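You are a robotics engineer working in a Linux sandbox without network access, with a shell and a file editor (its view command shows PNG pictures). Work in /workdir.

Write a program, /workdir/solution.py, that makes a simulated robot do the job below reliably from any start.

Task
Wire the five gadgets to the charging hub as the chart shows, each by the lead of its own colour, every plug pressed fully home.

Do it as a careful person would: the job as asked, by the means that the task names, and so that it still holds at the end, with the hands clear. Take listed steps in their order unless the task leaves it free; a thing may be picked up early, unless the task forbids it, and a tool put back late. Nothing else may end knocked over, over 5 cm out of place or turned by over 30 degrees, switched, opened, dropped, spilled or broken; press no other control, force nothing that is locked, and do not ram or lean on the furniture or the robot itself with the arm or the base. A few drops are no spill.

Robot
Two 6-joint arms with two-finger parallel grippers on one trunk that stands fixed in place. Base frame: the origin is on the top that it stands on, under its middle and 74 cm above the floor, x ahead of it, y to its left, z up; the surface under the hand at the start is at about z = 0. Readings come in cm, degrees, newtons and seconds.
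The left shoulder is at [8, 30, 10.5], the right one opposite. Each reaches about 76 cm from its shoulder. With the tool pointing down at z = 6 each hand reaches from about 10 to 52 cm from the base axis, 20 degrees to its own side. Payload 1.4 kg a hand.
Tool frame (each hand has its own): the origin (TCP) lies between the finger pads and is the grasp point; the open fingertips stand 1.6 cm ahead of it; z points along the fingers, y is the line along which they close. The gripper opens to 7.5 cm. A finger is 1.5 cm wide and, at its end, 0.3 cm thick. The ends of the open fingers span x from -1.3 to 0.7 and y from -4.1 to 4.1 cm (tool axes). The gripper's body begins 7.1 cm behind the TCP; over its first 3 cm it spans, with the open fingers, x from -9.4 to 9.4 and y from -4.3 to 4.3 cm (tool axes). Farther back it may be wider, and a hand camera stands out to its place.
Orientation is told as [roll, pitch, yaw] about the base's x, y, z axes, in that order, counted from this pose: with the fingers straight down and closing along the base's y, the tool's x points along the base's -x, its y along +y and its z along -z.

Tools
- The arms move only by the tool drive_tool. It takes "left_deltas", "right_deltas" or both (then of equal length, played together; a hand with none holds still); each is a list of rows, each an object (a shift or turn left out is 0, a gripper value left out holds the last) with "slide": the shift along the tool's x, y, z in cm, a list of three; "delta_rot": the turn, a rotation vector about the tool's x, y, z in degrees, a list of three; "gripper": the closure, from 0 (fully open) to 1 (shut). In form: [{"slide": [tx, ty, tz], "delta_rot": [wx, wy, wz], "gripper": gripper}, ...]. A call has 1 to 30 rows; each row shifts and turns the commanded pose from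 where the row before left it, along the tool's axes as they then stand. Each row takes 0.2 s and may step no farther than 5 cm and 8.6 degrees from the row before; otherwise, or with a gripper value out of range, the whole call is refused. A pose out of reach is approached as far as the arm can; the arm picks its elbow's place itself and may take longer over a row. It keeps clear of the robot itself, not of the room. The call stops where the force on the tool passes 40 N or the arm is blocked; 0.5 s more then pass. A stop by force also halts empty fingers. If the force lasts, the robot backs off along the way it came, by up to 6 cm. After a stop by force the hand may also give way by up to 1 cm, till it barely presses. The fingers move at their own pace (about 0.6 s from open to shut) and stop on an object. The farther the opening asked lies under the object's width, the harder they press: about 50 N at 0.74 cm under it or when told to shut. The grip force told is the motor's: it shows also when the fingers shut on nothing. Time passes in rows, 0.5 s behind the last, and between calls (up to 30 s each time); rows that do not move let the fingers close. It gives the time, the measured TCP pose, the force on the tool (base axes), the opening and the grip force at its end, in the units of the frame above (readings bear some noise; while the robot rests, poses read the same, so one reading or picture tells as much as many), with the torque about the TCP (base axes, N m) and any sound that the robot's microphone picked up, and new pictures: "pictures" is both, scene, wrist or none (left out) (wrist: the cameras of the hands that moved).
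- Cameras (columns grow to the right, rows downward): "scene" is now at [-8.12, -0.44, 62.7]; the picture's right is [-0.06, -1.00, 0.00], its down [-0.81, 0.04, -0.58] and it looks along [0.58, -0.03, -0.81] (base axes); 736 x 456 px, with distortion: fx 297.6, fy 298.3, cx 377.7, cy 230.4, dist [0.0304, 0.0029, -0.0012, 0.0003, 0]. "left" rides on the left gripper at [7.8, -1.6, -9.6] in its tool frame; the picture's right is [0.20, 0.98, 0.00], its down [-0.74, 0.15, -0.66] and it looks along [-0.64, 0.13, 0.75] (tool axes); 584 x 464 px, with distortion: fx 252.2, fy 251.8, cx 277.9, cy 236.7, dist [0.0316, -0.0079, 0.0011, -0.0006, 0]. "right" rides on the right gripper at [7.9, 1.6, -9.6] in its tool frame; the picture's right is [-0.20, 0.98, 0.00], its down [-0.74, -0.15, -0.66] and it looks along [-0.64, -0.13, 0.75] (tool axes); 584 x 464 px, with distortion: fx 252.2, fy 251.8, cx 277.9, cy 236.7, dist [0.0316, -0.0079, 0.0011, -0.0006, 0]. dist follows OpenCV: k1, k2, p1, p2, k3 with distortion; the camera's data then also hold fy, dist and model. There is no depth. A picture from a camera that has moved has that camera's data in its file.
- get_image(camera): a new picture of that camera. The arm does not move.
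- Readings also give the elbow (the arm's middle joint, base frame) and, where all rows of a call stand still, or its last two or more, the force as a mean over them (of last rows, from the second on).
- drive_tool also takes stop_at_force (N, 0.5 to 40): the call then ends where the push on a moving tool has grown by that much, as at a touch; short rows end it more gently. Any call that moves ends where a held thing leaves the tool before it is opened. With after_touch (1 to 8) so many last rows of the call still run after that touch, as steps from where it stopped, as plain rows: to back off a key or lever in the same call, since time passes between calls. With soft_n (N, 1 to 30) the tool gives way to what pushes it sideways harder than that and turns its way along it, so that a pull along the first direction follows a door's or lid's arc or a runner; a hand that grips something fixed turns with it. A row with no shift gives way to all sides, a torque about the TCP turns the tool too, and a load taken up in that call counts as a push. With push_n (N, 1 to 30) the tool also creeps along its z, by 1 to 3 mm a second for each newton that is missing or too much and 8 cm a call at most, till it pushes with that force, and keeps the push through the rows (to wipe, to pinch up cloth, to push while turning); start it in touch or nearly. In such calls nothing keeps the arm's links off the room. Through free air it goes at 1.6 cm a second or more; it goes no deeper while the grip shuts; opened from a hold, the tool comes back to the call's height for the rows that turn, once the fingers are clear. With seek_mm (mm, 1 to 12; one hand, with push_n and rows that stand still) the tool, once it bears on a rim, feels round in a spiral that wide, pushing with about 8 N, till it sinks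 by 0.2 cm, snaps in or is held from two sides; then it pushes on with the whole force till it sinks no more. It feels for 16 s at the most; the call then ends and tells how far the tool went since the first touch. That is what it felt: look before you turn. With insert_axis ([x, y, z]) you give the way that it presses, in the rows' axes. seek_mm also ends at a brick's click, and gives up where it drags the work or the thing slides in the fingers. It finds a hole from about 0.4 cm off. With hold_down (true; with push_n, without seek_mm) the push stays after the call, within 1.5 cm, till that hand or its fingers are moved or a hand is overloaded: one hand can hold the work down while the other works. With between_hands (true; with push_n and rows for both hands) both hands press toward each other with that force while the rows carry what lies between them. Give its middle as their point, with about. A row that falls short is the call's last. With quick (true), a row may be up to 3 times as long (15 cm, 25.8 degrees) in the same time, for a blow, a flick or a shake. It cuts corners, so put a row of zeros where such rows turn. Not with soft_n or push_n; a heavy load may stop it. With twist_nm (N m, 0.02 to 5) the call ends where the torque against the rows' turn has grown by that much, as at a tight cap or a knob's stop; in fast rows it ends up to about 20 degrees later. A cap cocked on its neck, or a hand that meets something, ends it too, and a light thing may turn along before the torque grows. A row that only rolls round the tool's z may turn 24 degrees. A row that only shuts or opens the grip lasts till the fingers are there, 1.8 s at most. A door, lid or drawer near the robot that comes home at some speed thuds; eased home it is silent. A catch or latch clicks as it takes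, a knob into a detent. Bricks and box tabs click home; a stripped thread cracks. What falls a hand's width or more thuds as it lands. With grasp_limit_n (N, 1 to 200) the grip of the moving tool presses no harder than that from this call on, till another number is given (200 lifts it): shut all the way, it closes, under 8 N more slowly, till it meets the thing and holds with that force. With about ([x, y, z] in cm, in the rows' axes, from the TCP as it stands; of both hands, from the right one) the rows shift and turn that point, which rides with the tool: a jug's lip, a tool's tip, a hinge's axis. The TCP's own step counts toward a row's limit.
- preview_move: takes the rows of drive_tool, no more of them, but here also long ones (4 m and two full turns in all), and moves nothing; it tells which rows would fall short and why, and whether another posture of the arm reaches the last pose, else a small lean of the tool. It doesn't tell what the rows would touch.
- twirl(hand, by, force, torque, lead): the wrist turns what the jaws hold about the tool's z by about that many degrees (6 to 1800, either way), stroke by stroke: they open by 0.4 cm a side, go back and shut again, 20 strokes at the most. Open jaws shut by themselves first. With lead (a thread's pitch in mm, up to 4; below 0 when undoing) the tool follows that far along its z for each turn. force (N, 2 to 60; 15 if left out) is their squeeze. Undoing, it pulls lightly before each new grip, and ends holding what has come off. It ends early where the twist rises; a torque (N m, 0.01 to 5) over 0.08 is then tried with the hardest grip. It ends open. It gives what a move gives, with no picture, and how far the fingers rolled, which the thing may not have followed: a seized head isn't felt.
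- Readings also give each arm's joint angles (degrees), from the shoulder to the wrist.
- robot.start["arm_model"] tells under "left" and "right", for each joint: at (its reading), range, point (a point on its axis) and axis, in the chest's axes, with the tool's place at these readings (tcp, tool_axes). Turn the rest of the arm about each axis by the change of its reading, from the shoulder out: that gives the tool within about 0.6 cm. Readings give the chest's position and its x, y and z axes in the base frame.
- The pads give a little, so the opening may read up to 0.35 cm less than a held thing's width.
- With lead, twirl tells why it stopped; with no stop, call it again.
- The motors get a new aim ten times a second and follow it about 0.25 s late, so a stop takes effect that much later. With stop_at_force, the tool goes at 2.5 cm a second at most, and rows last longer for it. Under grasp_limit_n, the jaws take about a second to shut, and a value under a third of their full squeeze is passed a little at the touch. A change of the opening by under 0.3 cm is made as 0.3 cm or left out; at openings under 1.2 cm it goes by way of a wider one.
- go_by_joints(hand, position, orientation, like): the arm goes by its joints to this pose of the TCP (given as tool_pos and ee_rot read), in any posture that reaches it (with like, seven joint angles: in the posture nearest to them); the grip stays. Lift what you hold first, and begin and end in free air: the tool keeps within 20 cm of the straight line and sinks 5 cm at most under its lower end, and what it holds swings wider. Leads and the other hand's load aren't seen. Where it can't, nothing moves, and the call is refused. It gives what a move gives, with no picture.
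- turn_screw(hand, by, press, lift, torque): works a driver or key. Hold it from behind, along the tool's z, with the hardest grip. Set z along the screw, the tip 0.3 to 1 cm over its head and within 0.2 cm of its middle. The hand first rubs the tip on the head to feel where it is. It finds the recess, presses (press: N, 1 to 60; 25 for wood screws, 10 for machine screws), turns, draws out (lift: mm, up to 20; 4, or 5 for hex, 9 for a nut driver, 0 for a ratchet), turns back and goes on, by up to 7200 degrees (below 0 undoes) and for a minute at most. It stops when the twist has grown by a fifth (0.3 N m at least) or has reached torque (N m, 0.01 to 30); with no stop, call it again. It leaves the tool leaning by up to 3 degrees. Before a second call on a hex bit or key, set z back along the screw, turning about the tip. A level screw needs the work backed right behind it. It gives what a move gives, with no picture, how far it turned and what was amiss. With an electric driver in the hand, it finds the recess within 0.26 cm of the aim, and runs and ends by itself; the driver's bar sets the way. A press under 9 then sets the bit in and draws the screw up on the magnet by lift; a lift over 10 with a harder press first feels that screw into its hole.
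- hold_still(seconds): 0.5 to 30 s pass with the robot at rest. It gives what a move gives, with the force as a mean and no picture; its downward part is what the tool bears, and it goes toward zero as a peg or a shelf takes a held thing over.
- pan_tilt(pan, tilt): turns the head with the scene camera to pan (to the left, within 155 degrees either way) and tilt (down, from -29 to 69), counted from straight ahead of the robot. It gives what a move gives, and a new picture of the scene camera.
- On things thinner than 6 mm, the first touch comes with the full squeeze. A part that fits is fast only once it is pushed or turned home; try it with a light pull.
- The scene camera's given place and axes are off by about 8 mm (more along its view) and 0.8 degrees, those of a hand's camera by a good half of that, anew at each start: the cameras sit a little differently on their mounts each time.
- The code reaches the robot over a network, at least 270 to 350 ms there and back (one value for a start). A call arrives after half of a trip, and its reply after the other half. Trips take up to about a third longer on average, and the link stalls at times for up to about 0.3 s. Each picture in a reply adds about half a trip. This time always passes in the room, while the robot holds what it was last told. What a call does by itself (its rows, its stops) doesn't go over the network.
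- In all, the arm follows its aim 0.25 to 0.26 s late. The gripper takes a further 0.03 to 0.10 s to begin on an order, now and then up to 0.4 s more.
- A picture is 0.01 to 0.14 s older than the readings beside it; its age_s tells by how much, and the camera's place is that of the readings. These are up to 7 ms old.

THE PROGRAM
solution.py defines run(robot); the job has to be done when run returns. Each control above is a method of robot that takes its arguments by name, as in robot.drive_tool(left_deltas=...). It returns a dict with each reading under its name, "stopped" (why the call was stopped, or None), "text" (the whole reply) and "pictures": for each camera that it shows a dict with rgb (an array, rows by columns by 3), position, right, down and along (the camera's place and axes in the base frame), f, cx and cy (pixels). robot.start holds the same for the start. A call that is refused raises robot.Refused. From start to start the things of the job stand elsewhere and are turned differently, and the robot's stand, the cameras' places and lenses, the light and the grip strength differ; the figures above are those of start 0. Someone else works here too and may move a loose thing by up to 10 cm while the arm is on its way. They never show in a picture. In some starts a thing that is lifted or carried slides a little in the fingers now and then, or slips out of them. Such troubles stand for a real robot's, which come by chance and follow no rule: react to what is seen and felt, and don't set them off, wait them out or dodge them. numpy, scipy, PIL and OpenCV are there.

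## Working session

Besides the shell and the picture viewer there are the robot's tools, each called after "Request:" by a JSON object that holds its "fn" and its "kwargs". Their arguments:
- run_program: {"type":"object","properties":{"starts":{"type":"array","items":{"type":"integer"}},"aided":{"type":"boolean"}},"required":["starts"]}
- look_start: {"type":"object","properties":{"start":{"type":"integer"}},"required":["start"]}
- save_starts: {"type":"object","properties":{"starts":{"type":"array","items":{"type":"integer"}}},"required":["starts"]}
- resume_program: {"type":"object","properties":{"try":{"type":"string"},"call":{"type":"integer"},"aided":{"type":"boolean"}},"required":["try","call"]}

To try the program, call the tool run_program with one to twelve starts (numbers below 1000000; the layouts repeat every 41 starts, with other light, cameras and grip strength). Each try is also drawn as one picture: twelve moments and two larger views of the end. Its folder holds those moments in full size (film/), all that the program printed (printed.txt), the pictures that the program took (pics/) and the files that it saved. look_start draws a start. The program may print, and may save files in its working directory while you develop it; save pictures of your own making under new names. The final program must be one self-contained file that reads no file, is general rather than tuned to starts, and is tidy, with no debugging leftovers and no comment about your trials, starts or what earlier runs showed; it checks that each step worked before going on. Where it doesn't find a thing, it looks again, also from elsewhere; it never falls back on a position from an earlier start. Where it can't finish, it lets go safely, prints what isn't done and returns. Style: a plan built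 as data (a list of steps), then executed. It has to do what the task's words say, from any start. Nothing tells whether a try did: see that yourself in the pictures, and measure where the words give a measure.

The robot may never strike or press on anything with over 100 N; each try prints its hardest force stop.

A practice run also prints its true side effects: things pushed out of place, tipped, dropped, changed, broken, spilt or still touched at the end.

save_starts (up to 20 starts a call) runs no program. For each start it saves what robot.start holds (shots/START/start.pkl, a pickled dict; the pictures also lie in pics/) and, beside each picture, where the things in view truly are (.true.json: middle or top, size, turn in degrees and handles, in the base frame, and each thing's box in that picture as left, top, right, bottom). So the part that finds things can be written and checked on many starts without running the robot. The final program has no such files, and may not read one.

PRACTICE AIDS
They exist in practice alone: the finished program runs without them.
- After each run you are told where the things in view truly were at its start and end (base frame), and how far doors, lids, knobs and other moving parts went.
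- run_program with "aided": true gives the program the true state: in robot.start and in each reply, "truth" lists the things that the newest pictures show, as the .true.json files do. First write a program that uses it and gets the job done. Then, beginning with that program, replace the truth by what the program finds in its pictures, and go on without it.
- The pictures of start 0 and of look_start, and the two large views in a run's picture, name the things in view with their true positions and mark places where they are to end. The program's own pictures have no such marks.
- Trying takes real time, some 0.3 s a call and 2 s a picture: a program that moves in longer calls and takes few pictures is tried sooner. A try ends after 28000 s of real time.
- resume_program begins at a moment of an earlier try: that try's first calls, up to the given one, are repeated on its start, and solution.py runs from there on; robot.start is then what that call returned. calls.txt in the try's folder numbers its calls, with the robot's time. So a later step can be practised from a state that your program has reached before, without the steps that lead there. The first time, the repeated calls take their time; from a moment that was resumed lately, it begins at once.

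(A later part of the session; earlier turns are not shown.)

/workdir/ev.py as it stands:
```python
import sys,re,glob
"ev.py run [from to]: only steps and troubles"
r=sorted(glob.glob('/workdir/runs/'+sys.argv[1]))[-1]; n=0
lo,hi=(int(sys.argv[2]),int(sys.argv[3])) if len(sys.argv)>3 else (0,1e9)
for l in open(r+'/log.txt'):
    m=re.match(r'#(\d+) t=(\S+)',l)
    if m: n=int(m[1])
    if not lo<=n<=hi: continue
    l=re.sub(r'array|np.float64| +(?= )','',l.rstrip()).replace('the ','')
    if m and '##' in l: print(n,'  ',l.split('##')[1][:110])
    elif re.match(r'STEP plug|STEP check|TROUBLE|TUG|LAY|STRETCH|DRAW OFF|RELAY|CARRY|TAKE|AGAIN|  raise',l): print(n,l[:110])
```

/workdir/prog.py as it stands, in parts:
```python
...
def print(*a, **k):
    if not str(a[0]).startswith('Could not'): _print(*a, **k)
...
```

```bash
cd /workdir && cp -r parts parts_025 && for s in 146 154 155; do echo "== $s"; python3 ev.py 025_start$s | cut -c1-120 | head -90; done
```

```text
== 146
43 DRAW OFF green hub [ 32.54 0.81 107.85] [ 14.59 -11.91 107.85] left
57 DRAW OFF green gadget [36.83 2.21 95.1 ] [22.21 26.09 95.1 ] left
91 CARRY blue [42.48 18.5 -3.04] [46.2 20.56 0. ] left [ 0.91 0. -0.42]
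115 CARRY white [ 43.15 -10.92 21.78] [ 44.2 -11.84 0. ] left [ 0. -0.67 -0.74]
141 STEP plug red lead into pocket radio
142 TAKE red gadget [26.74 45.41 98.69] left
157     ['heard: snap']
160 STEP plug red lead into port 3
164 TAKE red hub [ 22.31 44.42 102.04] left
178     ['heard: snap']
181 STEP plug yellow lead into emergency lantern
185 LAY yellow gadget [ 33.24 -41.23 174.91] right 20 {'gadget': ([ 38.21, -20.67, 60. ]), 'hub': ([ 34.4 , -18.47
192 TROUBLE fingers have not closed on yellow cord alone
195 STEP plug yellow lead into emergency lantern
199 LAY yellow gadget [ 34.8 -40.18 224.81] right 20 {'gadget': ([ 38.21, -18.17, 60. ]), 'hub': ([ 34.4 , -15.97,
217 TAKE yellow gadget [ 37.96 -18.12 54.38] right
231     ['heard: snap']
234 STEP plug yellow lead into port 2
238 TAKE yellow hub [ 33.82 -15.61 49.24] right
253     ['heard: snap']
256 STEP plug white lead into wifi router
260 LAY white gadget [ 24.26 -15.74 211.32] right 0 {'gadget': ([ 33.46, -24.84, 65.01]), 'hub': ([ 29.15, -24.41,
267     ['stopped in row 16 (right hand): held thing left tool; commanded pose is now measured one']
267 TROUBLE right arm stopped: stopped in row 16 (right hand): held thing left tool; commanded pose is now measure
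270 STEP plug white lead into wifi router
274 LAY white gadget [ 32.39 -31.29 355.51] right 0 {'gadget': ([ 26. , -22.12, 90. ]), 'hub': ([ 21.6 , -22.12, 9
289 TAKE white gadget [ 24.44 -22.89 84.2 ] right
305     ['heard: snap']
308 STEP plug white lead into port 5
312 TAKE white hub [ 32.94 -24.85 -66.2 ] right
325     ['heard: snap']
328 STEP plug blue lead into battery pack
332 LAY blue gadget [ 18.66 13.25 178.52] right 0 {'gadget': ([32.38, 18.52, 22.55]), 'hub': ([30.22, 22.48, 32.99
349 TAKE blue gadget [32.63 18.56 31.97] left
365     ['heard: snap']
368 STEP plug blue lead into port 1
372 TAKE blue hub [31.97 30.45 42.56] left
389     ['heard: snap']
392 STEP plug green lead into mosquito trap
396 LAY green gadget [ 35.74 -3.69 644.25] right 0 {'gadget': ([ 32.86, -28.38, 45. ]), 'hub': ([ 29.75, -25.27, 4
403 TROUBLE fingers have not closed on green cord alone
406 STEP plug green lead into mosquito trap
410 TUG green gadget [ 23.64 20.1 443.73] [ 23.07 14.93 443.73] [ 2.43 -13.79 0. ] left [ 0. 0. -1.]
425 LAY green gadget [ 39.33 -5.58 265. ] right 0 {'gadget': ([ 35.36, -30.89, 45. ]), 'hub': ([ 32.25, -27.78, 45
432 TROUBLE fingers have not closed on green cord alone
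435 STEP plug green lead into port 4
439 LAY green hub [ 39.23 -6.49 258.07] right 0 {'hub': ([ 34.4 , -12.94, 60. ]), 'gadget': ([ 38.21, -15.14, 60. 
457 TAKE green hub [ 33.49 -14.07 58.41] right
474     ['heard: snap']
477 STEP check that every plug is home
482 STEP plug green lead into mosquito trap
483 TAKE green gadget [ 39.07 -18.46 -27.35] right
490 STRETCH [ 35.3 -42.46 -90. ]
499 TUG green gadget [ 36.04 -36.03 639. ] [ 35. -30.95 648. ] [-5.64 2.05 0. ] right [ 0. 0. -1.]
512 TUG green gadget [ 31.44 -33.82 648. ] [ 29.83 -28.87 648. ] [-5.64 2.05 0. ] right [ 0. 0. -1.]
526 TUG green gadget [ 26.44 -31.58 648. ] [ 24.84 -26.63 648. ] [3. 5.2 0. ] right [ 0. 0. -1.]
539 TUG green gadget [ 30.09 -26.33 648. ] [ 28.34 -21.44 666. ] [-4.6 3.86 0. ] right [ 0. 0. -1.]
552 TUG green gadget [ 27.19 -21.2 666. ] [ 24.08 -17.04 675. ] [-4.6 3.86 0. ] right [ 0. 0. -1.]
563 TROUBLE green plug does not lie as it should
565 STEP plug green lead into mosquito trap
569 TUG green gadget [ 23.84 -16.46 675. ] [ 20.16 -12.79 675. ] [ 2.43 13.79 0. ] right [ 0. 0. -1.]
583 TUG green gadget [ 27.61 -2.35 675. ] [ 23.73 1.09 693. ] [-1.04 5.91 0. ] left [ 0. 0. -1.]
597 RELAY green gadget [ 28.33 3.31 -43.5 ] [ 35.3 -14.69 0. ] left [-2.65 0. 1.66] [ 0.67 0. -0.74]
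612 TAKE green gadget [ 34.75 -15.9 -23.67] right
618 STRETCH [ 35.3 -42.9 -90. ]
627 TUG green gadget [ 35.87 -40.95 630. ] [ 35.71 -35.76 648. ] [-7.66 6.43 0. ] right [ 0. 0. -1.]
641 TUG green gadget [ 30.11 -33.95 648. ] [ 28.36 -29.06 666. ] [-4.6 3.86 0. ] right [ 0. 0. -1.]
650 TROUBLE green plug does not lie as it should
652 STEP check that every plug is home
657 STEP plug green lead into mosquito trap
658 TUG green gadget [ 26.06 -28.78 648. ] [ 24.24 -23.93 675. ] [1.04 5.91 0. ] right [ 0. 0. -1.]
671 TUG green gadget [ 29.51 -21.36 675. ] [ 25.78 -17.74 684. ] [-5.64 -2.05 0. ] right [ 0. 0. -1.]
686 TUG green gadget [ 25.47 -22.77 675. ] [ 21.8 -19.09 675. ] [1.04 5.91 0. ] right [ 0. 0. -1.]
700 TUG green gadget [ 26.44 -17.21 666. ] [ 23.32 -13.06 675. ] [-4.6 3.86 0. ] right [ 0. 0. -1.]
713 TUG green gadget [ 22.98 -13.07 675. ] [ 19.48 -9.24 666. ] [ 2.43 13.79 0. ] left [ 0. 0. -1.]
728 TUG green gadget [ 25.4 1.31 675. ] [ 21.67 4.93 684. ] [1.04 5.91 0. ] left [ 0. 0. -1.]
737 TROUBLE green plug does not lie as it should
739 STEP plug green lead into mosquito trap
743 TAKE green gadget [29.47 7.67 -8.92] right
750 STRETCH [ 35.3 -28.33 -75. ]
759 TUG green gadget [ 36.07 -26.05 657. ] [ 33.44 -21.59 675. ] [-9.4 -3.42 0. ] right [ 0. 0. -1.]
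774 TUG green gadget [ 28.05 -28.48 657. ] [ 25.42 -24.01 657. ] [3. 5.2 0. ] right [ 0. 0. -1.]
787 TUG green gadget [ 31.9 -23.09 666. ] [ 28.84 -18.88 666. ] [-6. 0. 0.] right [ 0. 0. -1.]
800 TUG green gadget [ 26.79 -22.32 675. ] [ 23.12 -18.65 675. ] [-1.04 5.91 0. ] right [ 0. 0. -1.]
813 TUG green gadget [ 26.17 -15.58 684. ] [ 22.06 -12.4 684. ] [-5.64 -2.05 0. ] right [ 0. 0. -1.]
824 TROUBLE green plug does not lie as it should
826 STEP check that every plug is home
== 154
68 STEP plug white lead into wifi router
69 LAY white gadget [ 40.56 -3.7 183.26] left 42 {'gadget': ([36.91, -6.62, 27.53]), 'hub': ([35.49, -2.59, 25.54
74 TROUBLE fingers have not closed on white cord alone
77 STEP plug white lead into wifi router
81 TAKE white gadget [ 38.12 12.09 -64.31] left
83 TROUBLE white plug points another way than it seemed
85 STEP plug white lead into port 5
89 LAY white hub [ 39.2 -3.64 161.62] left 20 {'hub': ([ 31.92, -0.22, -27.69]), 'gadget': ([ 30.49, -5.01, -30.3
105 TAKE white hub [ 33.39 3. -22.03] right
121     ['heard: snap']
124 STEP plug green lead into mosquito trap
128 TAKE green gadget [ 34.21 -12.28 56.05] right
143     ['heard: snap']
146 STEP plug green lead into port 4
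150 TAKE green hub [30.54 -9.7 61.24] right
164     ['heard: snap']
167 STEP plug blue lead into battery pack
171 LAY blue gadget [ 31.03 12.35 196.63] left 0 {'gadget': ([ 35.44, 29.72, -20.68]), 'hub': ([ 36.96, 33.88, -19
187 TAKE blue gadget [ 36.41 27.63 -31.2 ] left
203     ['heard: snap']
206 STEP plug blue lead into port 1
210 TAKE blue hub [37.71 33.43 37.76] left
227     ['heard: snap']
230 STEP plug red lead into pocket radio
234 TAKE red gadget [25.07 44.95 87.38] left
250     ['heard: snap']
253 STEP plug red lead into port 3
257 TAKE red hub [20.64 44.94 89.31] left
273     ['heard: snap']
276 STEP plug yellow lead into emergency lantern
280 LAY yellow gadget [ 32.01 -40.15 208.31] right 0 {'gadget': ([ 33.35, -17.43, 74.23]), 'hub': ([ 29.06, -16.43
296 TAKE yellow gadget [ 35.54 -18.83 78.62] right
311     ['heard: snap']
314 STEP plug yellow lead into port 2
318 TAKE yellow hub [ 30.43 -18.73 50.92] right
333     ['heard: snap']
336 STEP check that every plug is home
341 STEP plug white lead into wifi router
342 TAKE white gadget [37.16 -2.21 16.43] right
347 TROUBLE fingers have not closed on white plug alone
350 STEP plug white lead into wifi router
354 TAKE white gadget [38.44 -2.31 13.41] right
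356 TROUBLE white plug points another way than it seemed
358 STEP check that every plug is home
363 STEP plug white lead into wifi router
364 TAKE white gadget [38.43 -2.31 15.08] right
369 TROUBLE fingers have not closed on white plug alone
372 STEP plug white lead into wifi router
376 TUG white gadget [38.62 -2.35 13.59] [ 29.55 -2.72 364.59] [-5. -8.66 0. ] left [ 0. 0. -1.]
384     ['stopped in row 4 (left hand): held thing left tool; commanded pose is now measured one']
384 TROUBLE left arm stopped: stopped in row 4 (left hand): held thing left tool; commanded pose is now measured o
387 STEP check that every plug is home
== 155
43 DRAW OFF green hub [ 34.83 -15.92 121.56] [ 15.84 4.65 121.56] left
79 CARRY yellow [ 44.65 -23.37 44.96] [ 43.32 -25.4 0. ] right [ 0.78 -0.45 -0.42]
138 TROUBLE gadgets do not stand against rail
200 TROUBLE gadgets do not stand against rail
202 STEP plug blue lead into battery pack
206 TAKE blue gadget [40.24 35.19 61.72] left
222     ['heard: snap']
225 STEP plug blue lead into port 1
229 TAKE blue hub [34.63 33.23 45.05] left
243     ['heard: snap']
246 STEP plug yellow lead into emergency lantern
313 LAY yellow gadget [ 24.67 -28.49 177.28] right 0 {'gadget': ([33.48, -1.23, 72.28]), 'hub': ([29.07, -0.11, 71
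392 TAKE yellow gadget [31.89 1.46 83.57] right
398 TROUBLE emergency lantern is no longer where it was
401 STEP plug yellow lead into emergency lantern
468 TAKE yellow gadget [ 36.16 -26.77 15.31] right
476 TROUBLE emergency lantern is no longer where it was
479 STEP plug yellow lead into port 2
483 TAKE yellow hub [26.6 2.02 92.96] right
498     ['heard: snap']
501 STEP plug white lead into wifi router
505 LAY white gadget [ 12.08 -6.5 148.86] right 20 {'gadget': ([36.21, -9.95, 3.68]), 'hub': ([36.34, -5.42, 4.43]
512 TROUBLE fingers have not closed on white cord alone
515 STEP plug white lead into wifi router
519 LAY white gadget [11.17 -5.02 99.92] left 0 {'gadget': ([36.26, -9.99, 5.37]), 'hub': ([36.28, -5.38, 7.54])} 
534 TAKE white gadget [35.87 -7.49 16.27] right
550     ['heard: snap']
553 STEP plug white lead into port 5
557 TAKE white hub [37.46 -2.9 29.52] right
572     ['heard: snap']
575 STEP plug red lead into pocket radio
579 TAKE red gadget [19.25 40.76 91.37] left
594     ['heard: snap']
597 STEP plug red lead into port 3
601 TUG red hub [ 17.27 37.85 450.05] [ 18.27 27.85 477.05] [10.72 -9. 0. ] right [ 0.67 0. -0.74]
608 TROUBLE fingers have not closed on red cord alone
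611 STEP plug red lead into port 3
615 TUG red hub [ 16.55 37.51 458.96] [ 17.75 29.4 467.96] [10.72 -9. 0. ] right [ 0.67 0. -0.74]
622 TROUBLE fingers have not closed on red cord alone
625 STEP plug green lead into mosquito trap
629 TUG green gadget [ 58.9 -34.66 695.76] [ 38. -24.65 686.76] [-14. 0. 0.] right [ 0.67 0. -0.74]
644 LAY green gadget [ 22.85 -21.95 290.62] right 0 {'gadget': ([ 35.33, -31.95, 45. ]), 'hub': ([ 32.22, -28.84, 
661 LAY green gadget [ 15.03 -50.83 523.2 ] right 0 {'gadget': ([ 32.83, -34.46, 45. ]), 'hub': ([ 29.72, -31.35, 
676 TUG green gadget [ 30.53 -39.82 734.23] [ 25.49 -41.1 734.23] [-4.6 3.86 0. ] right [ 0.34 0. -0.94]
690 TUG green gadget [ 0.04 -27.33 472.2 ] [ 9.19 -49.74 472.2 ] [13.16 4.79 0. ] right [ 0. 0. -1.]
703 RELAY green gadget [ 19.8 -35.82 -125.76] [ 29.27 -35.82 0. ] right [-1.4 0. 1.6] [ 0. 0. -1.]
708 TROUBLE fingers have not closed on green plug alone
711 STEP plug green lead into mosquito trap
715 LAY green gadget [ 12.77 -47.78 504. ] right 0 {'gadget': ([ 35.33, -34.45, 45. ]), 'hub': ([ 32.22, -31.34, 4
732 TAKE green gadget [ 31.65 -39.9 36.83] right
747     ['heard: snap']
750 STEP plug green lead into port 4
754 RELAY green hub [ 28.91 -34.25 -2.29] [ 32.27 -31.25 0. ] right [-1.4 0. 1.6] [ 0. 0. -1.]
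769 TAKE green hub [ 32.58 -31.26 -2.3 ] right
776 TROUBLE right arm has no low way for plug
779 STEP plug green lead into port 4
783 TAKE green hub [ 32.72 -31.41 -1.42] right
788 TROUBLE right arm has no low way for plug
791 STEP check that every plug is home
796 CARRY yellow [ 33.28 -20.76 -16.22] [ 46.32 -21.59 0. ] right [ 0.91 0. -0.42]
818 STEP plug green lead into port 4
819 TAKE green hub [ 32.82 -31.49 -1.29] right
833     ['heard: snap']
836 STEP plug yellow lead into emergency lantern
840 TAKE yellow gadget [ 30.95 -15.44 -9.5 ] right
848 TROUBLE emergency lantern is no longer where it was
851 STEP plug yellow lead into emergency lantern
855 TAKE yellow gadget [ 36.59 -21.11 2.39] right
863 TROUBLE emergency lantern is no longer where it was
866 STEP plug red lead into port 3
870 TUG red hub [ 15.26 37.66 468.12] [ 18.81 27.04 477.12] [10.72 -9. 0. ] right [ 0.67 0. -0.74]
877 TROUBLE fingers have not closed on red cord alone
880 STEP plug red lead into port 3
884 TUG red hub [ 14.34 37.4 476.92] [ 19.86 26.52 476.92] [10.72 -9. 0. ] right [ 0.67 0. -0.74]
891 TROUBLE fingers have not closed on red cord alone
894 STEP check that every plug is home
899 STEP plug yellow lead into emergency lantern
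900 TAKE yellow gadget [ 36.67 -22.2 -0.7 ] right
```

```bash
cd /workdir && cat hv.py lg.py; ls runs/025_start150 | head -20; ls runs/025_start150/film
```

```text
"hv.py out-cols scale run:call ... : crops of pictures; call may be 'sN' = Nth head picture at/after call N"
from dbg import *
import sys
ims=[];C={}
for a in sys.argv[3:]:
    r,n=a.split(':'); r=r if '_' in r else f'0*_start{r}'; R=C.get(r) or C.setdefault(r,Replay(r))
    if n[0]=='s': n=next((i for i,c in R.pics() if c=='scene' and i>=int(n[1:])),[i for i,c in R.pics() if c=='scene'][-1]); im=cv2.resize(R.img(n)[100:380,130:630],None,fx=1.6,fy=1.6,interpolation=cv2.INTER_CUBIC)
    else: n=next(i for i,c in R.pics() if i>=int(n)); im=R.img(n).copy()
    cv2.putText(im,f"{a.split(':')[0]}:{n}",(5,20),0,.7,(0,0,255),2); ims.append(im)
mont(ims,'v/a.png',int(sys.argv[1]),float(sys.argv[2]))
import sys,re,glob
"lg.py run [from to]: without numbers only the events; with numbers every line of these calls"
r=sorted(glob.glob('/workdir/runs/'+sys.argv[1]))[-1]; n=0; t=''
ev=len(sys.argv)<3 or sys.argv[-1]=='e'
lo,hi=(int(sys.argv[2]),int(sys.argv[3])) if len(sys.argv)>3 else (0,1e9)
for l in open(r+'/log.txt'):
    l=re.sub(r"(, )?'[^']*stops so far[^']*'",'',l).replace('## []','')
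    m=re.match(r'#(\d+) t=(\S+)',l)
    if m: n=int(m[1]); t=m[2] if m[2]!='None' else t
    if not lo<=n<=hi: continue
    if not ev:
        if not (m and len(l.split())==2): print(n,re.sub(r'array|np.float64| +(?= )','',l.rstrip())[:200])
    elif not (m and '##' not in l) and not re.match(r'[lr] \d|  |SNAP |down|slots',l): print(n,re.sub(r'array|np.float64| +(?= )','',l.rstrip())[:170])
calls.pkl
calls.txt
film
film.png
log.txt
pics
printed.txt
solution.py
state107.pkl
state131.pkl
state148.pkl
state168.pkl
state176.pkl
state184.pkl
state199.pkl
state215.pkl
state242.pkl
state243.pkl
state253.pkl
state254.pkl
00_0s.png
01_50s.png
02_138s.png
03_265s.png
04_459s.png
05_597s.png
06_801s.png
07_962s.png
08_1137s.png
09_1226s.png
10_1281s.png
11_1410s.png
```

```bash
cd /workdir && for s in 149 150 152 162 163 161; do echo "== $s"; python3 ev.py 025_start$s | grep -v -E "STEP plug|heard: snap" | cut -c1-110; done
```

```text
== 149
73 CARRY blue [41.75 28.93 29.36] [46.16 30.57 0. ] left [ 0.91 0. -0.42]
98 TAKE white gadget [34.85 7.54 74.22] right
121 TAKE white hub [31.7 10.61 89.29] right
142 LAY blue gadget [ 35.36 24.58 212.85] left 20 {'gadget': ([37.7 , 48.71, 34.68]), 'hub': ([34.81, 52.12, 3
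147 TROUBLE fingers have not closed on blue cord alone
154 LAY blue gadget [ 33.87 24.03 175.65] left 20 {'gadget': ([38.19, 16.79, 53.55]), 'hub': ([34.32, 18.98, 4
169 LAY blue gadget [ 21.85 9.64 139.16] right 42 {'gadget': ([33.2 , 29.21, 49.9 ]), 'hub': ([29.32, 31.58, 5
176 TROUBLE fingers have not closed on blue cord alone
183 LAY blue hub [ 29.8 -6.32 168.27] left 20 {'hub': ([35.16, 21.17, 30. ]), 'gadget': ([37.36, 17.36, 30. ])
197 TAKE blue hub [32.68 22.18 59.71] left
218 LAY green gadget [ 29.61 -28.08 177.62] right 0 {'gadget': ([38.07, -7.92, 61.82]), 'hub': ([34.45, -5.8 ,
233 TAKE green gadget [ 37.75 -11.47 60.2 ] right
256 TAKE green hub [32.84 -9.46 50.07] right
276 LAY yellow gadget [ 26.91 -17.35 386.56] right 0 {'gadget': ([34.65, -7.82, 56.84]), 'hub': ([ 37.86, -10.
293 TAKE yellow gadget [ 36.94 -10.02 61.84] right
313 RELAY yellow hub [32.45 -7.22 48.7 ] [35.26 -1.22 0. ] right [-2.65 0. 1.66] [ 0.67 0. -0.74]
328 TAKE yellow hub [35.25 -1.13 0.21] left
361 LAY red gadget [ 23.48 16.76 732. ] left 0 {'gadget': ([35.66, 38.81, 60. ]), 'hub': ([31.85, 41.01, 60. ]
376 TAKE red gadget [36.04 38.28 59.42] left
397 TAKE red hub [31.98 46.15 36.31] left
416 STEP check that every plug is home
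422 TAKE blue gadget [38.61 14.29 -0.43] left
441 STEP check that every plug is home
== 150
69 LAY white gadget [ 34.68 -8.34 156.27] right 0 {'gadget': ([ 26.53, -11.04, -1.04]), 'hub': ([26.33, -6.66,
86 TAKE white gadget [ 26.24 -10.05 8.84] right
108 TAKE white hub [26.25 -0.51 90.93] right
132 LAY green gadget [ 25.25 -35.72 558.84] right 0 {'gadget': ([ 35.03, -33.29, 30. ]), 'hub': ([ 32.83, -29.
149 TAKE green gadget [ 36.81 -39.19 15.95] right
169 TAKE green hub [ 32.13 -29.69 66.43] right
171 TROUBLE green plug is no longer where it was
177 TAKE green hub [ 32.17 -29.7 65.4 ] right
179 TROUBLE green plug is no longer where it was
185 LAY red gadget [ 24.83 25.19 123.73] left 0 {'gadget': ([38.25, 17.47, 53.9 ]), 'hub': ([34.61, 20.03, 54.
200 LAY red gadget [ 15.73 16.59 142. ] left 0 {'gadget': ([34.7 , 34.76, 50.8 ]), 'hub': ([38.16, 37.69, 31.3
216 TAKE red gadget [35.87 32.38 26.02] left
236 TROUBLE red plug does not go into pocket radio
255 TAKE red gadget [38.29 33.74 12.39] left
278 TAKE red hub [ 34.03 30.19 -15.52] left
300 LAY blue gadget [ 27.22 10.46 514.29] left 0 {'gadget': ([37. , 36.67, 15. ]), 'hub': ([35.86, 40.92, 15. 
314 TAKE blue gadget [37.37 33.64 4.49] left
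335 TAKE blue hub [34.65 41.23 55.54] left
356 TUG yellow gadget [ 28.32 -38.67 1009.57] [ 35.07 -33.37 856.57] [5.64 2.05 0. ] right [-0.67 0. -0.74]
363 TROUBLE fingers have not closed on yellow cord alone
370 LAY yellow gadget [ 40.47 -44.41 619.51] right 20 {'gadget': ([32.99, 3.52, 45. ]), 'hub': ([29.88, 6.63, 
388 TAKE yellow gadget [28.55 -1.52 48.9 ] right
411 RELAY yellow hub [ 39.08 -25.86 -95.35] [35.43 -7.86 0. ] right [-1.4 -0.25 1.69] [ 0. 0.16 -0.99]
427 TAKE yellow hub [35.43 -6.83 36.27] right
433 TROUBLE fingers have not closed on yellow plug alone
440 TUG yellow hub [35.26 -6.74 39.48] [ 25.54 -10.26 336.48] [-2.43 13.79 0. ] right [ 0. 0. -1.]
455 TAKE yellow hub [ 32.03 -6.93 -23.62] left
462 TROUBLE fingers have not closed on yellow plug alone
465 STEP check that every plug is home
471 RELAY green hub [ 41.74 -39.08 -40.61] [ 35.43 -21.08 0. ] right [-2.65 -0.26 1.75] [ 0.67 0.12 -0.73]
489 TAKE green hub [ 29.92 -25.62 -42.88] left
513 TAKE yellow hub [ 30.17 -9.29 -53.17] left
535 STEP check that every plug is home
== 152
52 TUG blue gadget [45.09 54.81 58.93] [ 36.04 41.45 391.93] [-13.16 4.79 0. ] left [ 0.34 0. -0.94]
59 TROUBLE fingers have not closed on blue cord alone
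66 TUG blue gadget [45. 54.53 57.01] [ 34.27 40.58 345.01] [-13.16 4.79 0. ] left [ 0.34 0. -0.94]
71 TROUBLE fingers have not closed on blue cord alone
79 TUG blue gadget [45.48 55.19 53.32] [ 32.97 42.13 305.32] [-13.16 -4.79 0. ] left [ 0.34 0. -0.94]
92 TROUBLE no arm gets at gadget's socket for blue lead
94 TUG blue gadget [45.52 55.47 58.23] [ 36.89 41.84 400.23] [-14. 0. 0.] left [ 0.34 0. -0.94]
106 TROUBLE no arm gets at gadget's socket for blue lead
108 TUG blue gadget [45.79 55.82 50.91] [ 41.25 50.24 410.91] [-13.16 -4.79 0. ] left [ 0.67 0. -0.74]
122 TROUBLE no arm gets at hub's socket for blue lead
124 TUG blue gadget [45.71 55.91 52.01] [ 40.66 49.44 412.01] [-13.16 -4.79 0. ] left [ 0.67 0. -0.74]
133     ['heard: thud']
136 TROUBLE no arm gets at hub's socket for blue lead
138 CARRY red [46.68 43.35 -0.05] [47.38 50.37 0. ] left [ 0. 0.26 -0.97]
160 CARRY blue [ 37.21 30.57 -17.68] [46.13 40.57 0. ] left [ 0.91 0. -0.42]
182 CARRY white [43.16 8.83 23.2 ] [47.13 7.94 0. ] left [ 0. -0.5 -0.87]
204 CARRY green [ 58.84 -10.91 25.84] [ 45.98 -12.25 0. ] right [ 0.88 0.23 -0.42]
227 TAKE green gadget [35.09 5.24 87.82] right
256 RELAY green hub [30.49 1.81 74.49] [35.23 7.81 0. ] right [-2.65 0. 1.66] [ 0.67 0. -0.74]
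272 TAKE green hub [35.41 8.44 20.9 ] left
293 LAY white gadget [ 24.35 5. 166.97] left 0 {'gadget': ([36.17, 26.06, -2.45]), 'hub': ([36.29, 30.49, 0.88
308 TAKE white gadget [35.29 24.05 -8.04] left
334 TAKE white hub [34.85 29.01 60.92] left
356 TAKE red gadget [ 25.6 48.87 112.49] left
378 RELAY red hub [ 19.09 49.84 136.6 ] [35.23 31.84 0. ] left [-1.99 0. 1.74] [ 0.34 0. -0.94]
393 TAKE red hub [31.52 38.57 41.59] left
414 TAKE yellow gadget [15.08 12.93 84.34] right
435 RELAY yellow hub [10.58 13.44 92.55] [23.23 19.44 0. ] right [-1.99 -0.27 1.83] [ 0.34 0.15 -0.93]
450 RELAY yellow hub [23.14 20.83 49.75] [32.23 23.83 0. ] left [-1.99 0. 1.74] [ 0.34 0. -0.94]
466 TAKE yellow hub [32.23 24.62 38.33] left
483 STEP check that every plug is home
489 LAY blue gadget [ 35.71 39.88 543.83] left 20 {'gadget': ([28.14, 31.97, 60. ]), 'hub': ([24.32, 34.17, 60
503 TAKE blue gadget [28.61 31.15 57.29] left
524 RELAY blue hub [ 34.35 32.7 -88.52] [32.23 29.7 0. ] left [-1.4 0. 1.6] [ 0. 0. -1.]
540 TAKE blue hub [ 32.39 28.97 -34.99] left
558 STEP check that every plug is home
== 162
79 LAY yellow gadget [ 31.79 -46.95 180.2 ] right 0 {'gadget': ([ 26.09, -21.53, 89.66]), 'hub': ([ 21.6 , -21
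96 TAKE yellow gadget [ 29.06 -22.24 84.75] right
118 TAKE yellow hub [ 23.82 -22.65 69.6 ] right
140 LAY blue gadget [ 33.36 13.96 139.74] left 20 {'gadget': ([21.03, 0.94, 74.96]), 'hub': ([16.66, 1.98, 79.
147 TROUBLE fingers have not closed on blue cord alone
154 LAY blue gadget [ 36.17 13.87 224.02] right 42 {'gadget': ([36.07, 11.46, 86.8 ]), 'hub': ([31.62, 11.44, 
161 TROUBLE fingers have not closed on blue cord alone
168 LAY blue hub [ 35.16 14.02 225.87] left 20 {'hub': ([ 37.37, -6.06, -33.32]), 'gadget': ([ 35.32, -10.43, 
185 TAKE blue hub [ 36.08 -6.63 -46.2 ] left
215 LAY white gadget [ 28.43 -11.33 178.09] left 20 {'gadget': ([34.46, 10.32, 12.38]), 'hub': ([33.23, 14.3 ,
232 TAKE white gadget [34.83 9.33 15.37] right
255 TAKE white hub [30.08 7.29 83.15] right
287 LAY green gadget [ 33.81 -39.09 196.3 ] right 20 {'gadget': ([ 33.7 , -33.1 , 69.85]), 'hub': ([ 28.99, -3
293 TROUBLE fingers have not closed on green cord alone
300 LAY green gadget [ 34.88 -38.41 231.25] right 20 {'gadget': ([ 37.44, -36.68, 30. ]), 'hub': ([ 35.24, -32
318 TAKE green gadget [ 38.47 -37.68 46.82] right
341 TAKE green hub [ 36.36 -35.74 50.36] right
364 LAY red gadget [ 21.66 6.55 161.96] left 0 {'gadget': ([35.7 , 26.88, 52.19]), 'hub': ([31.98, 29.54, 56.2
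381 TAKE red gadget [35.04 23.54 59.4 ] left
403 TAKE red hub [30.97 31.23 32.25] left
420 STEP check that every plug is home
426 TAKE blue gadget [ 38.51 -11.77 -45.42] left
446 STEP check that every plug is home
== 163
59 CARRY red [ 43.19 32.21 -26.17] [47.42 33.14 0. ] left [ 0. 0. -1.]
82 CARRY white [42.56 -9.78 -2.69] [ 44.17 -11.82 0. ] right [ 0. 0. -1.]
107 LAY green gadget [ 32.56 -25.55 184.2 ] right 20 {'gadget': ([ 33.06, -34.03, 51.52]), 'hub': ([ 29.47, -3
124 RELAY green gadget [ 32.11 -32.58 101.55] [ 35.27 -35.58 0. ] right [-1.99 -0.27 1.83] [ 0.34 0.15 -0.93]
141 TAKE green gadget [ 35.4 -34.98 33.92] right
161 TAKE green hub [ 32.02 -28.91 42.33] right
183 LAY blue gadget [ 32.99 15.77 184.09] left 0 {'gadget': ([37.35, 40.56, 24.58]), 'hub': ([35.18, 44.46, 29
190 TROUBLE fingers have not closed on blue cord alone
197 LAY blue gadget [ 31.85 16.07 157.62] left 0 {'gadget': ([37.34, 37.89, 28.5 ]), 'hub': ([35.19, 41.69, 30
214 TAKE blue gadget [37.76 36.37 27.63] left
237 TAKE blue hub [32.82 41.18 62.75] left
260 LAY red gadget [ 29.21 4.22 206.35] left 0 {'gadget': ([32.19, 33.66, 19.92]), 'hub': ([30.34, 37.88, 28.8
277 TAKE red gadget [36.51 30.78 6.2 ] left
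301 TAKE red hub [ 32.42 32.11 -11.45] left
324 LAY yellow gadget [ 25.59 -23.38 165.14] right 0 {'gadget': ([ 38.17, -19.44, 60. ]), 'hub': ([ 34.36, -17
341 TAKE yellow gadget [ 37.92 -19.75 64.73] right
362 TAKE yellow hub [ 32.64 -16.27 53. ] right
394 LAY white gadget [ 27.47 -4.22 167.83] right 0 {'gadget': ([ 36.92, -11.35, 19.63]), 'hub': ([35.61, -7.21
400     ['stopped in row 3 (right hand): held thing left tool; commanded pose is now measured one']
400 TROUBLE right arm stopped: stopped in row 3 (right hand): held thing left tool; commanded pose is now meas
407 LAY white gadget [ 27.74 -4.88 174.68] left 20 {'gadget': ([ 37.45, -11.14, 29.47]), 'hub': ([35.08, -7.41
424 LAY white gadget [ 21.6 -16.84 460.96] right 0 {'gadget': ([ 25.7, 3.6, -15. ]), 'hub': ([ 26.83, 7.85, -1
441 TAKE white gadget [24.84 4.9 -3.25] right
466 TAKE white hub [28.45 9.18 82.09] right
490 STEP check that every plug is home
== 161
69 CARRY blue [41.8 58.97 -5.04] [46.38 60.61 0. ] left [ 0.91 0. -0.42]
93 LAY green gadget [ 20.71 4.37 136.52] left 20 {'gadget': ([36.42, 6.69, -3.81]), 'hub': ([36.54, 11.33, 1.6
105 TROUBLE left arm has no free way
111 TAKE green gadget [36.84 8.26 -1.95] left
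134 TAKE green hub [35.52 14.74 -2.62] left
157 LAY white gadget [ 28.16 25.61 191.64] left 0 {'gadget': ([36.75, 20.8 , 8.41]), 'hub': ([36.22, 25.17, 9.
174 TAKE white gadget [35.55 19.04 -4.84] left
197 TAKE white hub [ 36.6 25.25 -37.13] left
220 TAKE blue gadget [32.35 70.51 87.15] left
245 TAKE blue hub [28.19 70.49 70.31] left
268 LAY yellow gadget [ 14.41 -4.43 325.37] right 20 {'gadget': ([37.73, 22.47, 14.62]), 'hub': ([35.24, 18.03
275 TROUBLE fingers have not closed on yellow cord alone
282 LAY yellow gadget [ 15.84 -4.62 347.29] right 20 {'gadget': ([34.55, 20.62, 15. ]), 'hub': ([33.41, 24.87,
292     ["right hand out of reach, approached as far as arm can: row 1 (row 1: arm would meet robot's body; sh
292 TROUBLE right arm stopped: it fell short
293     ["right hand out of reach, approached as far as arm can: row 1 (row 1: arm would meet robot's body; sh
299 TAKE yellow hub [35.34 19.43 -9.92] left
321 LAY red gadget [ 8.03 51.89 376.02] left 0 {'gadget': ([36.03, 75.34, 6.1 ]), 'hub': ([36.94, 71.29, 9.74]
338 TAKE red gadget [37.53 67.78 8.74] left
360 RELAY red hub [40.84 75.7 -3.32] [35.48 63.7 0. ] left [-2.65 -0.26 1.75] [ 0.67 0.12 -0.73]
375 RELAY red hub [ 36.52 62.55 -40.11] [ 35.48 50.55 -30. ] left [-2.65 -0.26 1.75] [ 0.67 0.12 -0.73]
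391 TAKE red hub [ 35.41 50.02 -52.55] left
420 STEP check that every plug is home
426 TAKE yellow gadget [ 33.41 15.62 -46.63] left
443 STEP check that every plug is home
```

```bash
cd /workdir && python3 hv.py 3 0.8 025_start146:s999 025_start149:s999 025_start150:s999 025_start154:s999 025_start162:s999 025_start163:s999
```

```text
(no output)
```

View /workdir/v/a.png

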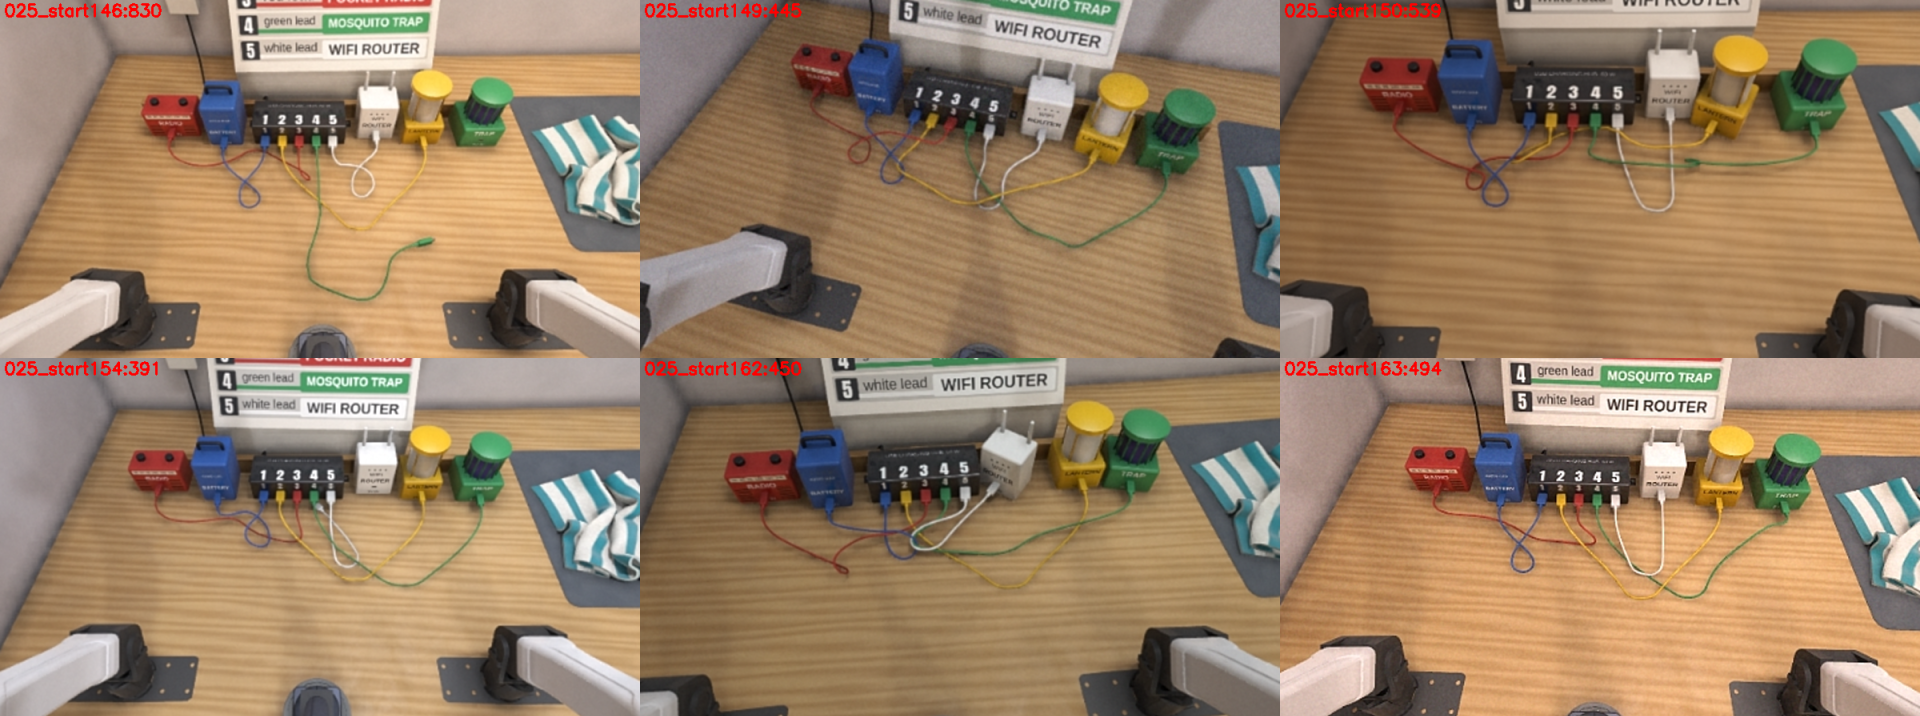

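```bash
cd /workdir && cat > t_pinch.py <<'EOF'
import sys,re,glob
for r in sorted(glob.glob('runs/'+sys.argv[1]+'_*')):
    n=0; cur=None
    for l in open(r+'/log.txt'):
        if m:=re.match(r'#(\d+)',l): n=int(m[1])
        l=re.sub(r'array|np.float64| +(?= )','',l.rstrip())
        if l.startswith('LAY'): m=re.match(r'LAY (\w+) (\w+) (\[.*?\]) (\w+) (-?\d+)',l); cur=f'{n} LAY {m[1]} {m[3]} {m[4]} {m[5]}'
        elif l.startswith('TUG'): p=re.findall(r'\[.*?\]',l); cur=f"{n} TUG {l.split()[1]} {p[1]} {'left' if 'left' in l else 'right'} {p[3]}"
        elif l.startswith('down') and cur: cur+=' '+l
        elif l.startswith('width') and cur: print(r[-3:],cur,l.split()[1]); cur=None
        elif l.startswith(('TAKE','RELAY','DRAW')): cur=None
        elif 'held thing left' in l and l.startswith('TROUBLE'): print('      SLIP')
EOF
python3 t_pinch.py 025 | grep -v "^146 [5-8]"
```

```text
146 185 LAY yellow [ 33.24 -41.23 174.91] right 20 down [-0.17 0.03 -0.04] [-2.8 1.4 7.8] 0.03
146 199 LAY yellow [ 34.8 -40.18 224.81] right 20 down [-0.23 0.08 -0.05] [-1. -1.2 6.9] 0.08
146 260 LAY white [ 24.26 -15.74 211.32] right 0 down [-0.17 -0.03 0.3 ] [-0.1 -1.4 6.4] 0.22
      SLIP
146 274 LAY white [ 32.39 -31.29 355.51] right 0 down [-0.17 0.04 -0.01] [0.9 0.3 7.4] 0.14
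146 332 LAY blue [ 18.66 13.25 178.52] right 0 down [-0.11 0.07 0.31] [0. 2.5 6.2] 0.17
146 396 LAY green [ 35.74 -3.69 644.25] right 0 down [0.28 0.29 0.38] [0.5 1.3 3. ] 0.0
146 410 TUG green [ 23.07 14.93 443.73] left [ 0. 0. -1.] down [-0. 0. -0.15] [0. 0.9 5.8] 0.14
146 425 LAY green [ 39.33 -5.58 265. ] right 0 down [-0.11 -0.37 0.65] [ 0.3 -1.1 6.8] 0.0
146 439 LAY green [ 39.23 -6.49 258.07] right 0 down [-0.04 0.17 0.26] [1.2 1. 2.8] 0.22
146 499 TUG green [ 35. -30.95 648. ] right [ 0. 0. -1.] down [ 0.1 -0.01 -0.02] [ 0.1 -0.2 3.5] 0.08
147 113 LAY green [ 20.02 -37.99 134.81] right 0 down [-0.07 0.03 -0.03] [ 0.1 -0.8 4.6] 0.12
147 172 LAY yellow [ 24.77 -53.1 354.48] right 0 down [-0.12 0.02 -0.01] [ 0.8 -0.2 4.7] 0.12
147 294 LAY white [ 25.72 -25.44 212.22] right 0 down [-0.13 -0.08 -0.01] [-0.4 1.1 7.3] 0.16
147 353 LAY red [ 25.08 -1.48 221.61] left 0 down [-0.02 -0.05 -0.15] [1.2 1.1 6.4] 0.12
149 142 LAY blue [ 35.36 24.58 212.85] left 20 down [-0.01 0. -0.22] [-1.1 -0.3 2.8] 0.0
149 154 LAY blue [ 33.87 24.03 175.65] left 20 down [-0.03 0.01 -0.19] [-1.6 -0.3 4.9] 0.06
149 169 LAY blue [ 21.85 9.64 139.16] right 42 down [ 0.09 -0.08 0.21] [0.8 0. 4.2] 0.0
149 183 LAY blue [ 29.8 -6.32 168.27] left 20 down [-0.07 0.07 -0.07] [-0.5 0. 7.2] 0.13
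149 218 LAY green [ 29.61 -28.08 177.62] right 0 down [-0.11 0.02 -0.13] [ 0.7 -0.5 4.9] 0.11
149 276 LAY yellow [ 26.91 -17.35 386.56] right 0 down [-0.04 -0.05 -0.06] [-0.2 -1. 4.9] 0.28
149 361 LAY red [ 23.48 16.76 732. ] left 0 down [ 0. -0.02 -0.17] [0.8 0.1 6.4] 0.15
150 69 LAY white [ 34.68 -8.34 156.27] right 0 down [ 0.15 0.04 -0.18] [ 0.2 -0.3 1.1] 0.16
150 132 LAY green [ 25.25 -35.72 558.84] right 0 down [ 0.02 -0.04 -0.23] [-0.6 0.6 5. ] 0.12
150 185 LAY red [ 24.83 25.19 123.73] left 0 down [-0.05 0.04 -0.13] [ 0.1 -1.3 4.9] 0.12
150 200 LAY red [ 15.73 16.59 142. ] left 0 down [-0.02 -0.06 -0.09] [1.8 0. 8. ] 0.12
150 300 LAY blue [ 27.22 10.46 514.29] left 0 down [-0.03 -0.11 -0.12] [ 1.2 -1.6 4.9] 0.12
150 356 TUG yellow [ 35.07 -33.37 856.57] right [-0.67 0. -0.74] down [ 0.05 0.02 -0.13] [-0.1 -0.7 1. ] 0.0
150 370 LAY yellow [ 40.47 -44.41 619.51] right 20 down [ 0. 0. -0.2] [-0.1 -1.5 5.3] 0.2
150 440 TUG yellow [ 25.54 -10.26 336.48] right [ 0. 0. -1.] down [-0.05 0.02 -0.23] [-0.2 -1.6 4.1] 0.12
152 52 TUG blue [ 36.04 41.45 391.93] left [ 0.34 0. -0.94] down [ 0.07 0.13 -0.13] [0.2 0.4 1.6] 0.0
152 66 TUG blue [ 34.27 40.58 345.01] left [ 0.34 0. -0.94] down [-0.1 0.01 -0.29] [0.6 0.1 0.5] 0.0
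152 79 TUG blue [ 32.97 42.13 305.32] left [ 0.34 0. -0.94] down [ 0.41 -0.13 1.04] [-3.1 3.1 11.3] 0.0
152 94 TUG blue [ 36.89 41.84 400.23] left [ 0.34 0. -0.94] down [-0.01 -0.06 -0.29] [-0.4 0.6 1.2] 0.0
152 108 TUG blue [ 41.25 50.24 410.91] left [ 0.67 0. -0.74] down [-0.03 -0.02 -0.47] [-1.1 -1. 1.3] 0.03
152 124 TUG blue [ 40.66 49.44 412.01] left [ 0.67 0. -0.74] down [-0.03 -0.05 -0.28] [ 0.2 -0.6 1.5] 0.0
152 293 LAY white [ 24.35 5. 166.97] left 0 down [ 0.01 -0.03 -0.32] [ 1.1 -0.7 1.3] 0.2
152 489 LAY blue [ 35.71 39.88 543.83] left 20 down [-0.02 -0.01 -0.37] [ 0.7 -1. 1.7] 0.17
154 69 LAY white [ 40.56 -3.7 183.26] left 42 down [ 0.05 -0.07 -0.1 ] [-2.4 0.6 6.6] 0.0
154 89 LAY white [ 39.2 -3.64 161.62] left 20 down [-0.1 0.06 -0.08] [0.1 0.4 6. ] 0.14
154 171 LAY blue [ 31.03 12.35 196.63] left 0 down [-0.15 0.03 -0.23] [0.4 0.9 5.4] 0.14
154 280 LAY yellow [ 32.01 -40.15 208.31] right 0 down [-0.06 0.01 -0.04] [0.4 0.6 4.6] 0.14
154 376 TUG white [ 29.55 -2.72 364.59] left [ 0. 0. -1.] down [ 0.07 -0.17 0.25] [ 1. -0.3 5.2] 0.17
      SLIP
155 313 LAY yellow [ 24.67 -28.49 177.28] right 0 down [-0.06 -0.05 -0.09] [0.8 0.9 4.5] 0.13
155 505 LAY white [ 12.08 -6.5 148.86] right 20 down [-0.12 0.08 0.07] [ 1.2 -0.6 10. ] 0.03
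155 519 LAY white [11.17 -5.02 99.92] left 0 down [-0.07 -0.07 0. ] [-0.5 -2.8 6.4] 0.13
155 601 TUG red [ 18.27 27.85 477.05] right [ 0.67 0. -0.74] down [-0.12 0.09 0.39] [ 1.8 -0.1 4.4] 0.0
155 615 TUG red [ 17.75 29.4 467.96] right [ 0.67 0. -0.74] down [0.15 0.26 0.39] [-1.2 -2.8 3. ] 0.05
155 629 TUG green [ 38. -24.65 686.76] right [ 0.67 0. -0.74] down [ 0.1 0.01 -0.22] [-1.4 -0.3 1.5] 0.08
155 644 LAY green [ 22.85 -21.95 290.62] right 0 down [ 0.03 0.01 -0.06] [-0.1 -0.4 5. ] 0.13
155 661 LAY green [ 15.03 -50.83 523.2 ] right 0 down [-0.14 0.05 0.05] [1.7 0. 7.5] 0.13
155 676 TUG green [ 25.49 -41.1 734.23] right [ 0.34 0. -0.94] down [ 0.01 -0.08 -0.08] [-2.9 -0.5 9.7] 0.1
155 690 TUG green [ 9.19 -49.74 472.2 ] right [ 0. 0. -1.] down [-0.01 0.06 0.11] [0.2 0.3 6.4] 0.16
155 715 LAY green [ 12.77 -47.78 504. ] right 0 down [-0.06 -0.02 0.08] [0. 0.2 5.3] 0.16
155 870 TUG red [ 18.81 27.04 477.12] right [ 0.67 0. -0.74] down [ 0.15 -0. 0.45] [ 0.8 -0.9 1.9] 0.05
155 884 TUG red [ 19.86 26.52 476.92] right [ 0.67 0. -0.74] down [-0.17 0. 0.31] [2. 1.3 6.1] 0.05
157 152 LAY red [ 22.22 21.08 124.39] right 42 down [-0.21 -0.05 0.13] [ 1.6 -0.4 7.6] 0.14
157 222 LAY blue [ 28.97 12.61 197.54] left 0 down [-0.08 -0.01 -0.22] [1. 1. 2.7] 0.12
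157 335 LAY yellow [ 22.25 -39.66 184.17] right 0 down [-0.05 -0.11 -0.05] [2.2 0. 5.7] 0.12
158 159 LAY blue [ 30.27 8.82 226.56] left 0 down [ 0.1 -0.11 -0.13] [-0.7 -1.2 1.1] 0.16
158 230 LAY white [ 37.02 -9.02 160.64] left 20 down [ 0.36 -0.18 -0.1 ] [ 0.4 -0.5 1.7] 0.25
158 290 LAY yellow [ 14.92 -49.7 196.15] right 0 down [-0.05 -0.06 0.26] [1.6 1.5 9.3] 0.16
158 352 LAY red [ 17.08 4.47 172.01] left 0 down [-0.02 0.01 -0.1 ] [ 1.2 -0.7 3.7] 0.12
161 93 LAY green [ 20.71 4.37 136.52] left 20 down [-0.14 0.05 -0.15] [-0.4 1.4 7.9] 0.13
161 157 LAY white [ 28.16 25.61 191.64] left 0 down [-0.18 0.02 -0.13] [-0.3 -0.1 5.5] 0.13
161 268 LAY yellow [ 14.41 -4.43 325.37] right 20 down [ 0.02 0.03 -0.09] [-0.2 -0.7 6.8] 0.0
161 282 LAY yellow [ 15.84 -4.62 347.29] right 20 down [ 0.03 0.08 -0.07] [0.2 1.2 3.6] 0.15
161 321 LAY red [ 8.03 51.89 376.02] left 0 down [-0.03 -0.05 -0.04] [-0.6 -0.3 5.2] 0.13
162 79 LAY yellow [ 31.79 -46.95 180.2 ] right 0 down [ 0.2 0.14 -0.16] [ 0.2 -0.6 1.7] 0.25
162 140 LAY blue [ 33.36 13.96 139.74] left 20 down [ 0.06 -0.12 -0.14] [1.3 0.9 0.6] 0.03
162 154 LAY blue [ 36.17 13.87 224.02] right 42 down [ 0.02 0.01 -0.13] [-2.7 -1.8 6.7] 0.0
162 168 LAY blue [ 35.16 14.02 225.87] left 20 down [ 0. 0.06 -0.17] [-1.6 -0.6 5.4] 0.11
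162 215 LAY white [ 28.43 -11.33 178.09] left 20 down [-0. -0.25 0.07] [-0.3 -1.3 7.5] 0.08
162 287 LAY green [ 33.81 -39.09 196.3 ] right 20 down [-0.14 0.02 -0.24] [-0.4 -0.1 1. ] 0.0
162 300 LAY green [ 34.88 -38.41 231.25] right 20 down [-0.01 -0.1 -0.18] [-0.5 0.6 0.9] 0.14
162 364 LAY red [ 21.66 6.55 161.96] left 0 down [-0.19 0.15 -0.1 ] [ 0.4 -0.6 7.2] 0.14
163 107 LAY green [ 32.56 -25.55 184.2 ] right 20 down [-0.05 -0.01 -0.19] [ 0.6 -0.5 1.2] 0.1
163 183 LAY blue [ 32.99 15.77 184.09] left 0 down [ 1.24 -0.14 3.03] [-12.1 0.1 25.2] 0.0
163 197 LAY blue [ 31.85 16.07 157.62] left 0 down [-0.21 -0.17 -0.12] [0.2 0.7 7.5] 0.14
163 260 LAY red [ 29.21 4.22 206.35] left 0 down [-0.01 -0.01 -0.1 ] [ 0.6 -0.6 4.4] 0.13
163 324 LAY yellow [ 25.59 -23.38 165.14] right 0 down [-0.08 0.01 -0.26] [ 0.1 -0.1 2.7] 0.15
163 394 LAY white [ 27.47 -4.22 167.83] right 0 down [0.01 0.01 0.04] [-1. -1.6 3.5] 0.17
      SLIP
163 407 LAY white [ 27.74 -4.88 174.68] left 20 down [ 0.03 0.09 -0.11] [-0.6 0.2 2.4] 0.15
163 424 LAY white [ 21.6 -16.84 460.96] right 0 down [-0.01 0.05 -0.22] [-0.8 -0.1 0.8] 0.15
```

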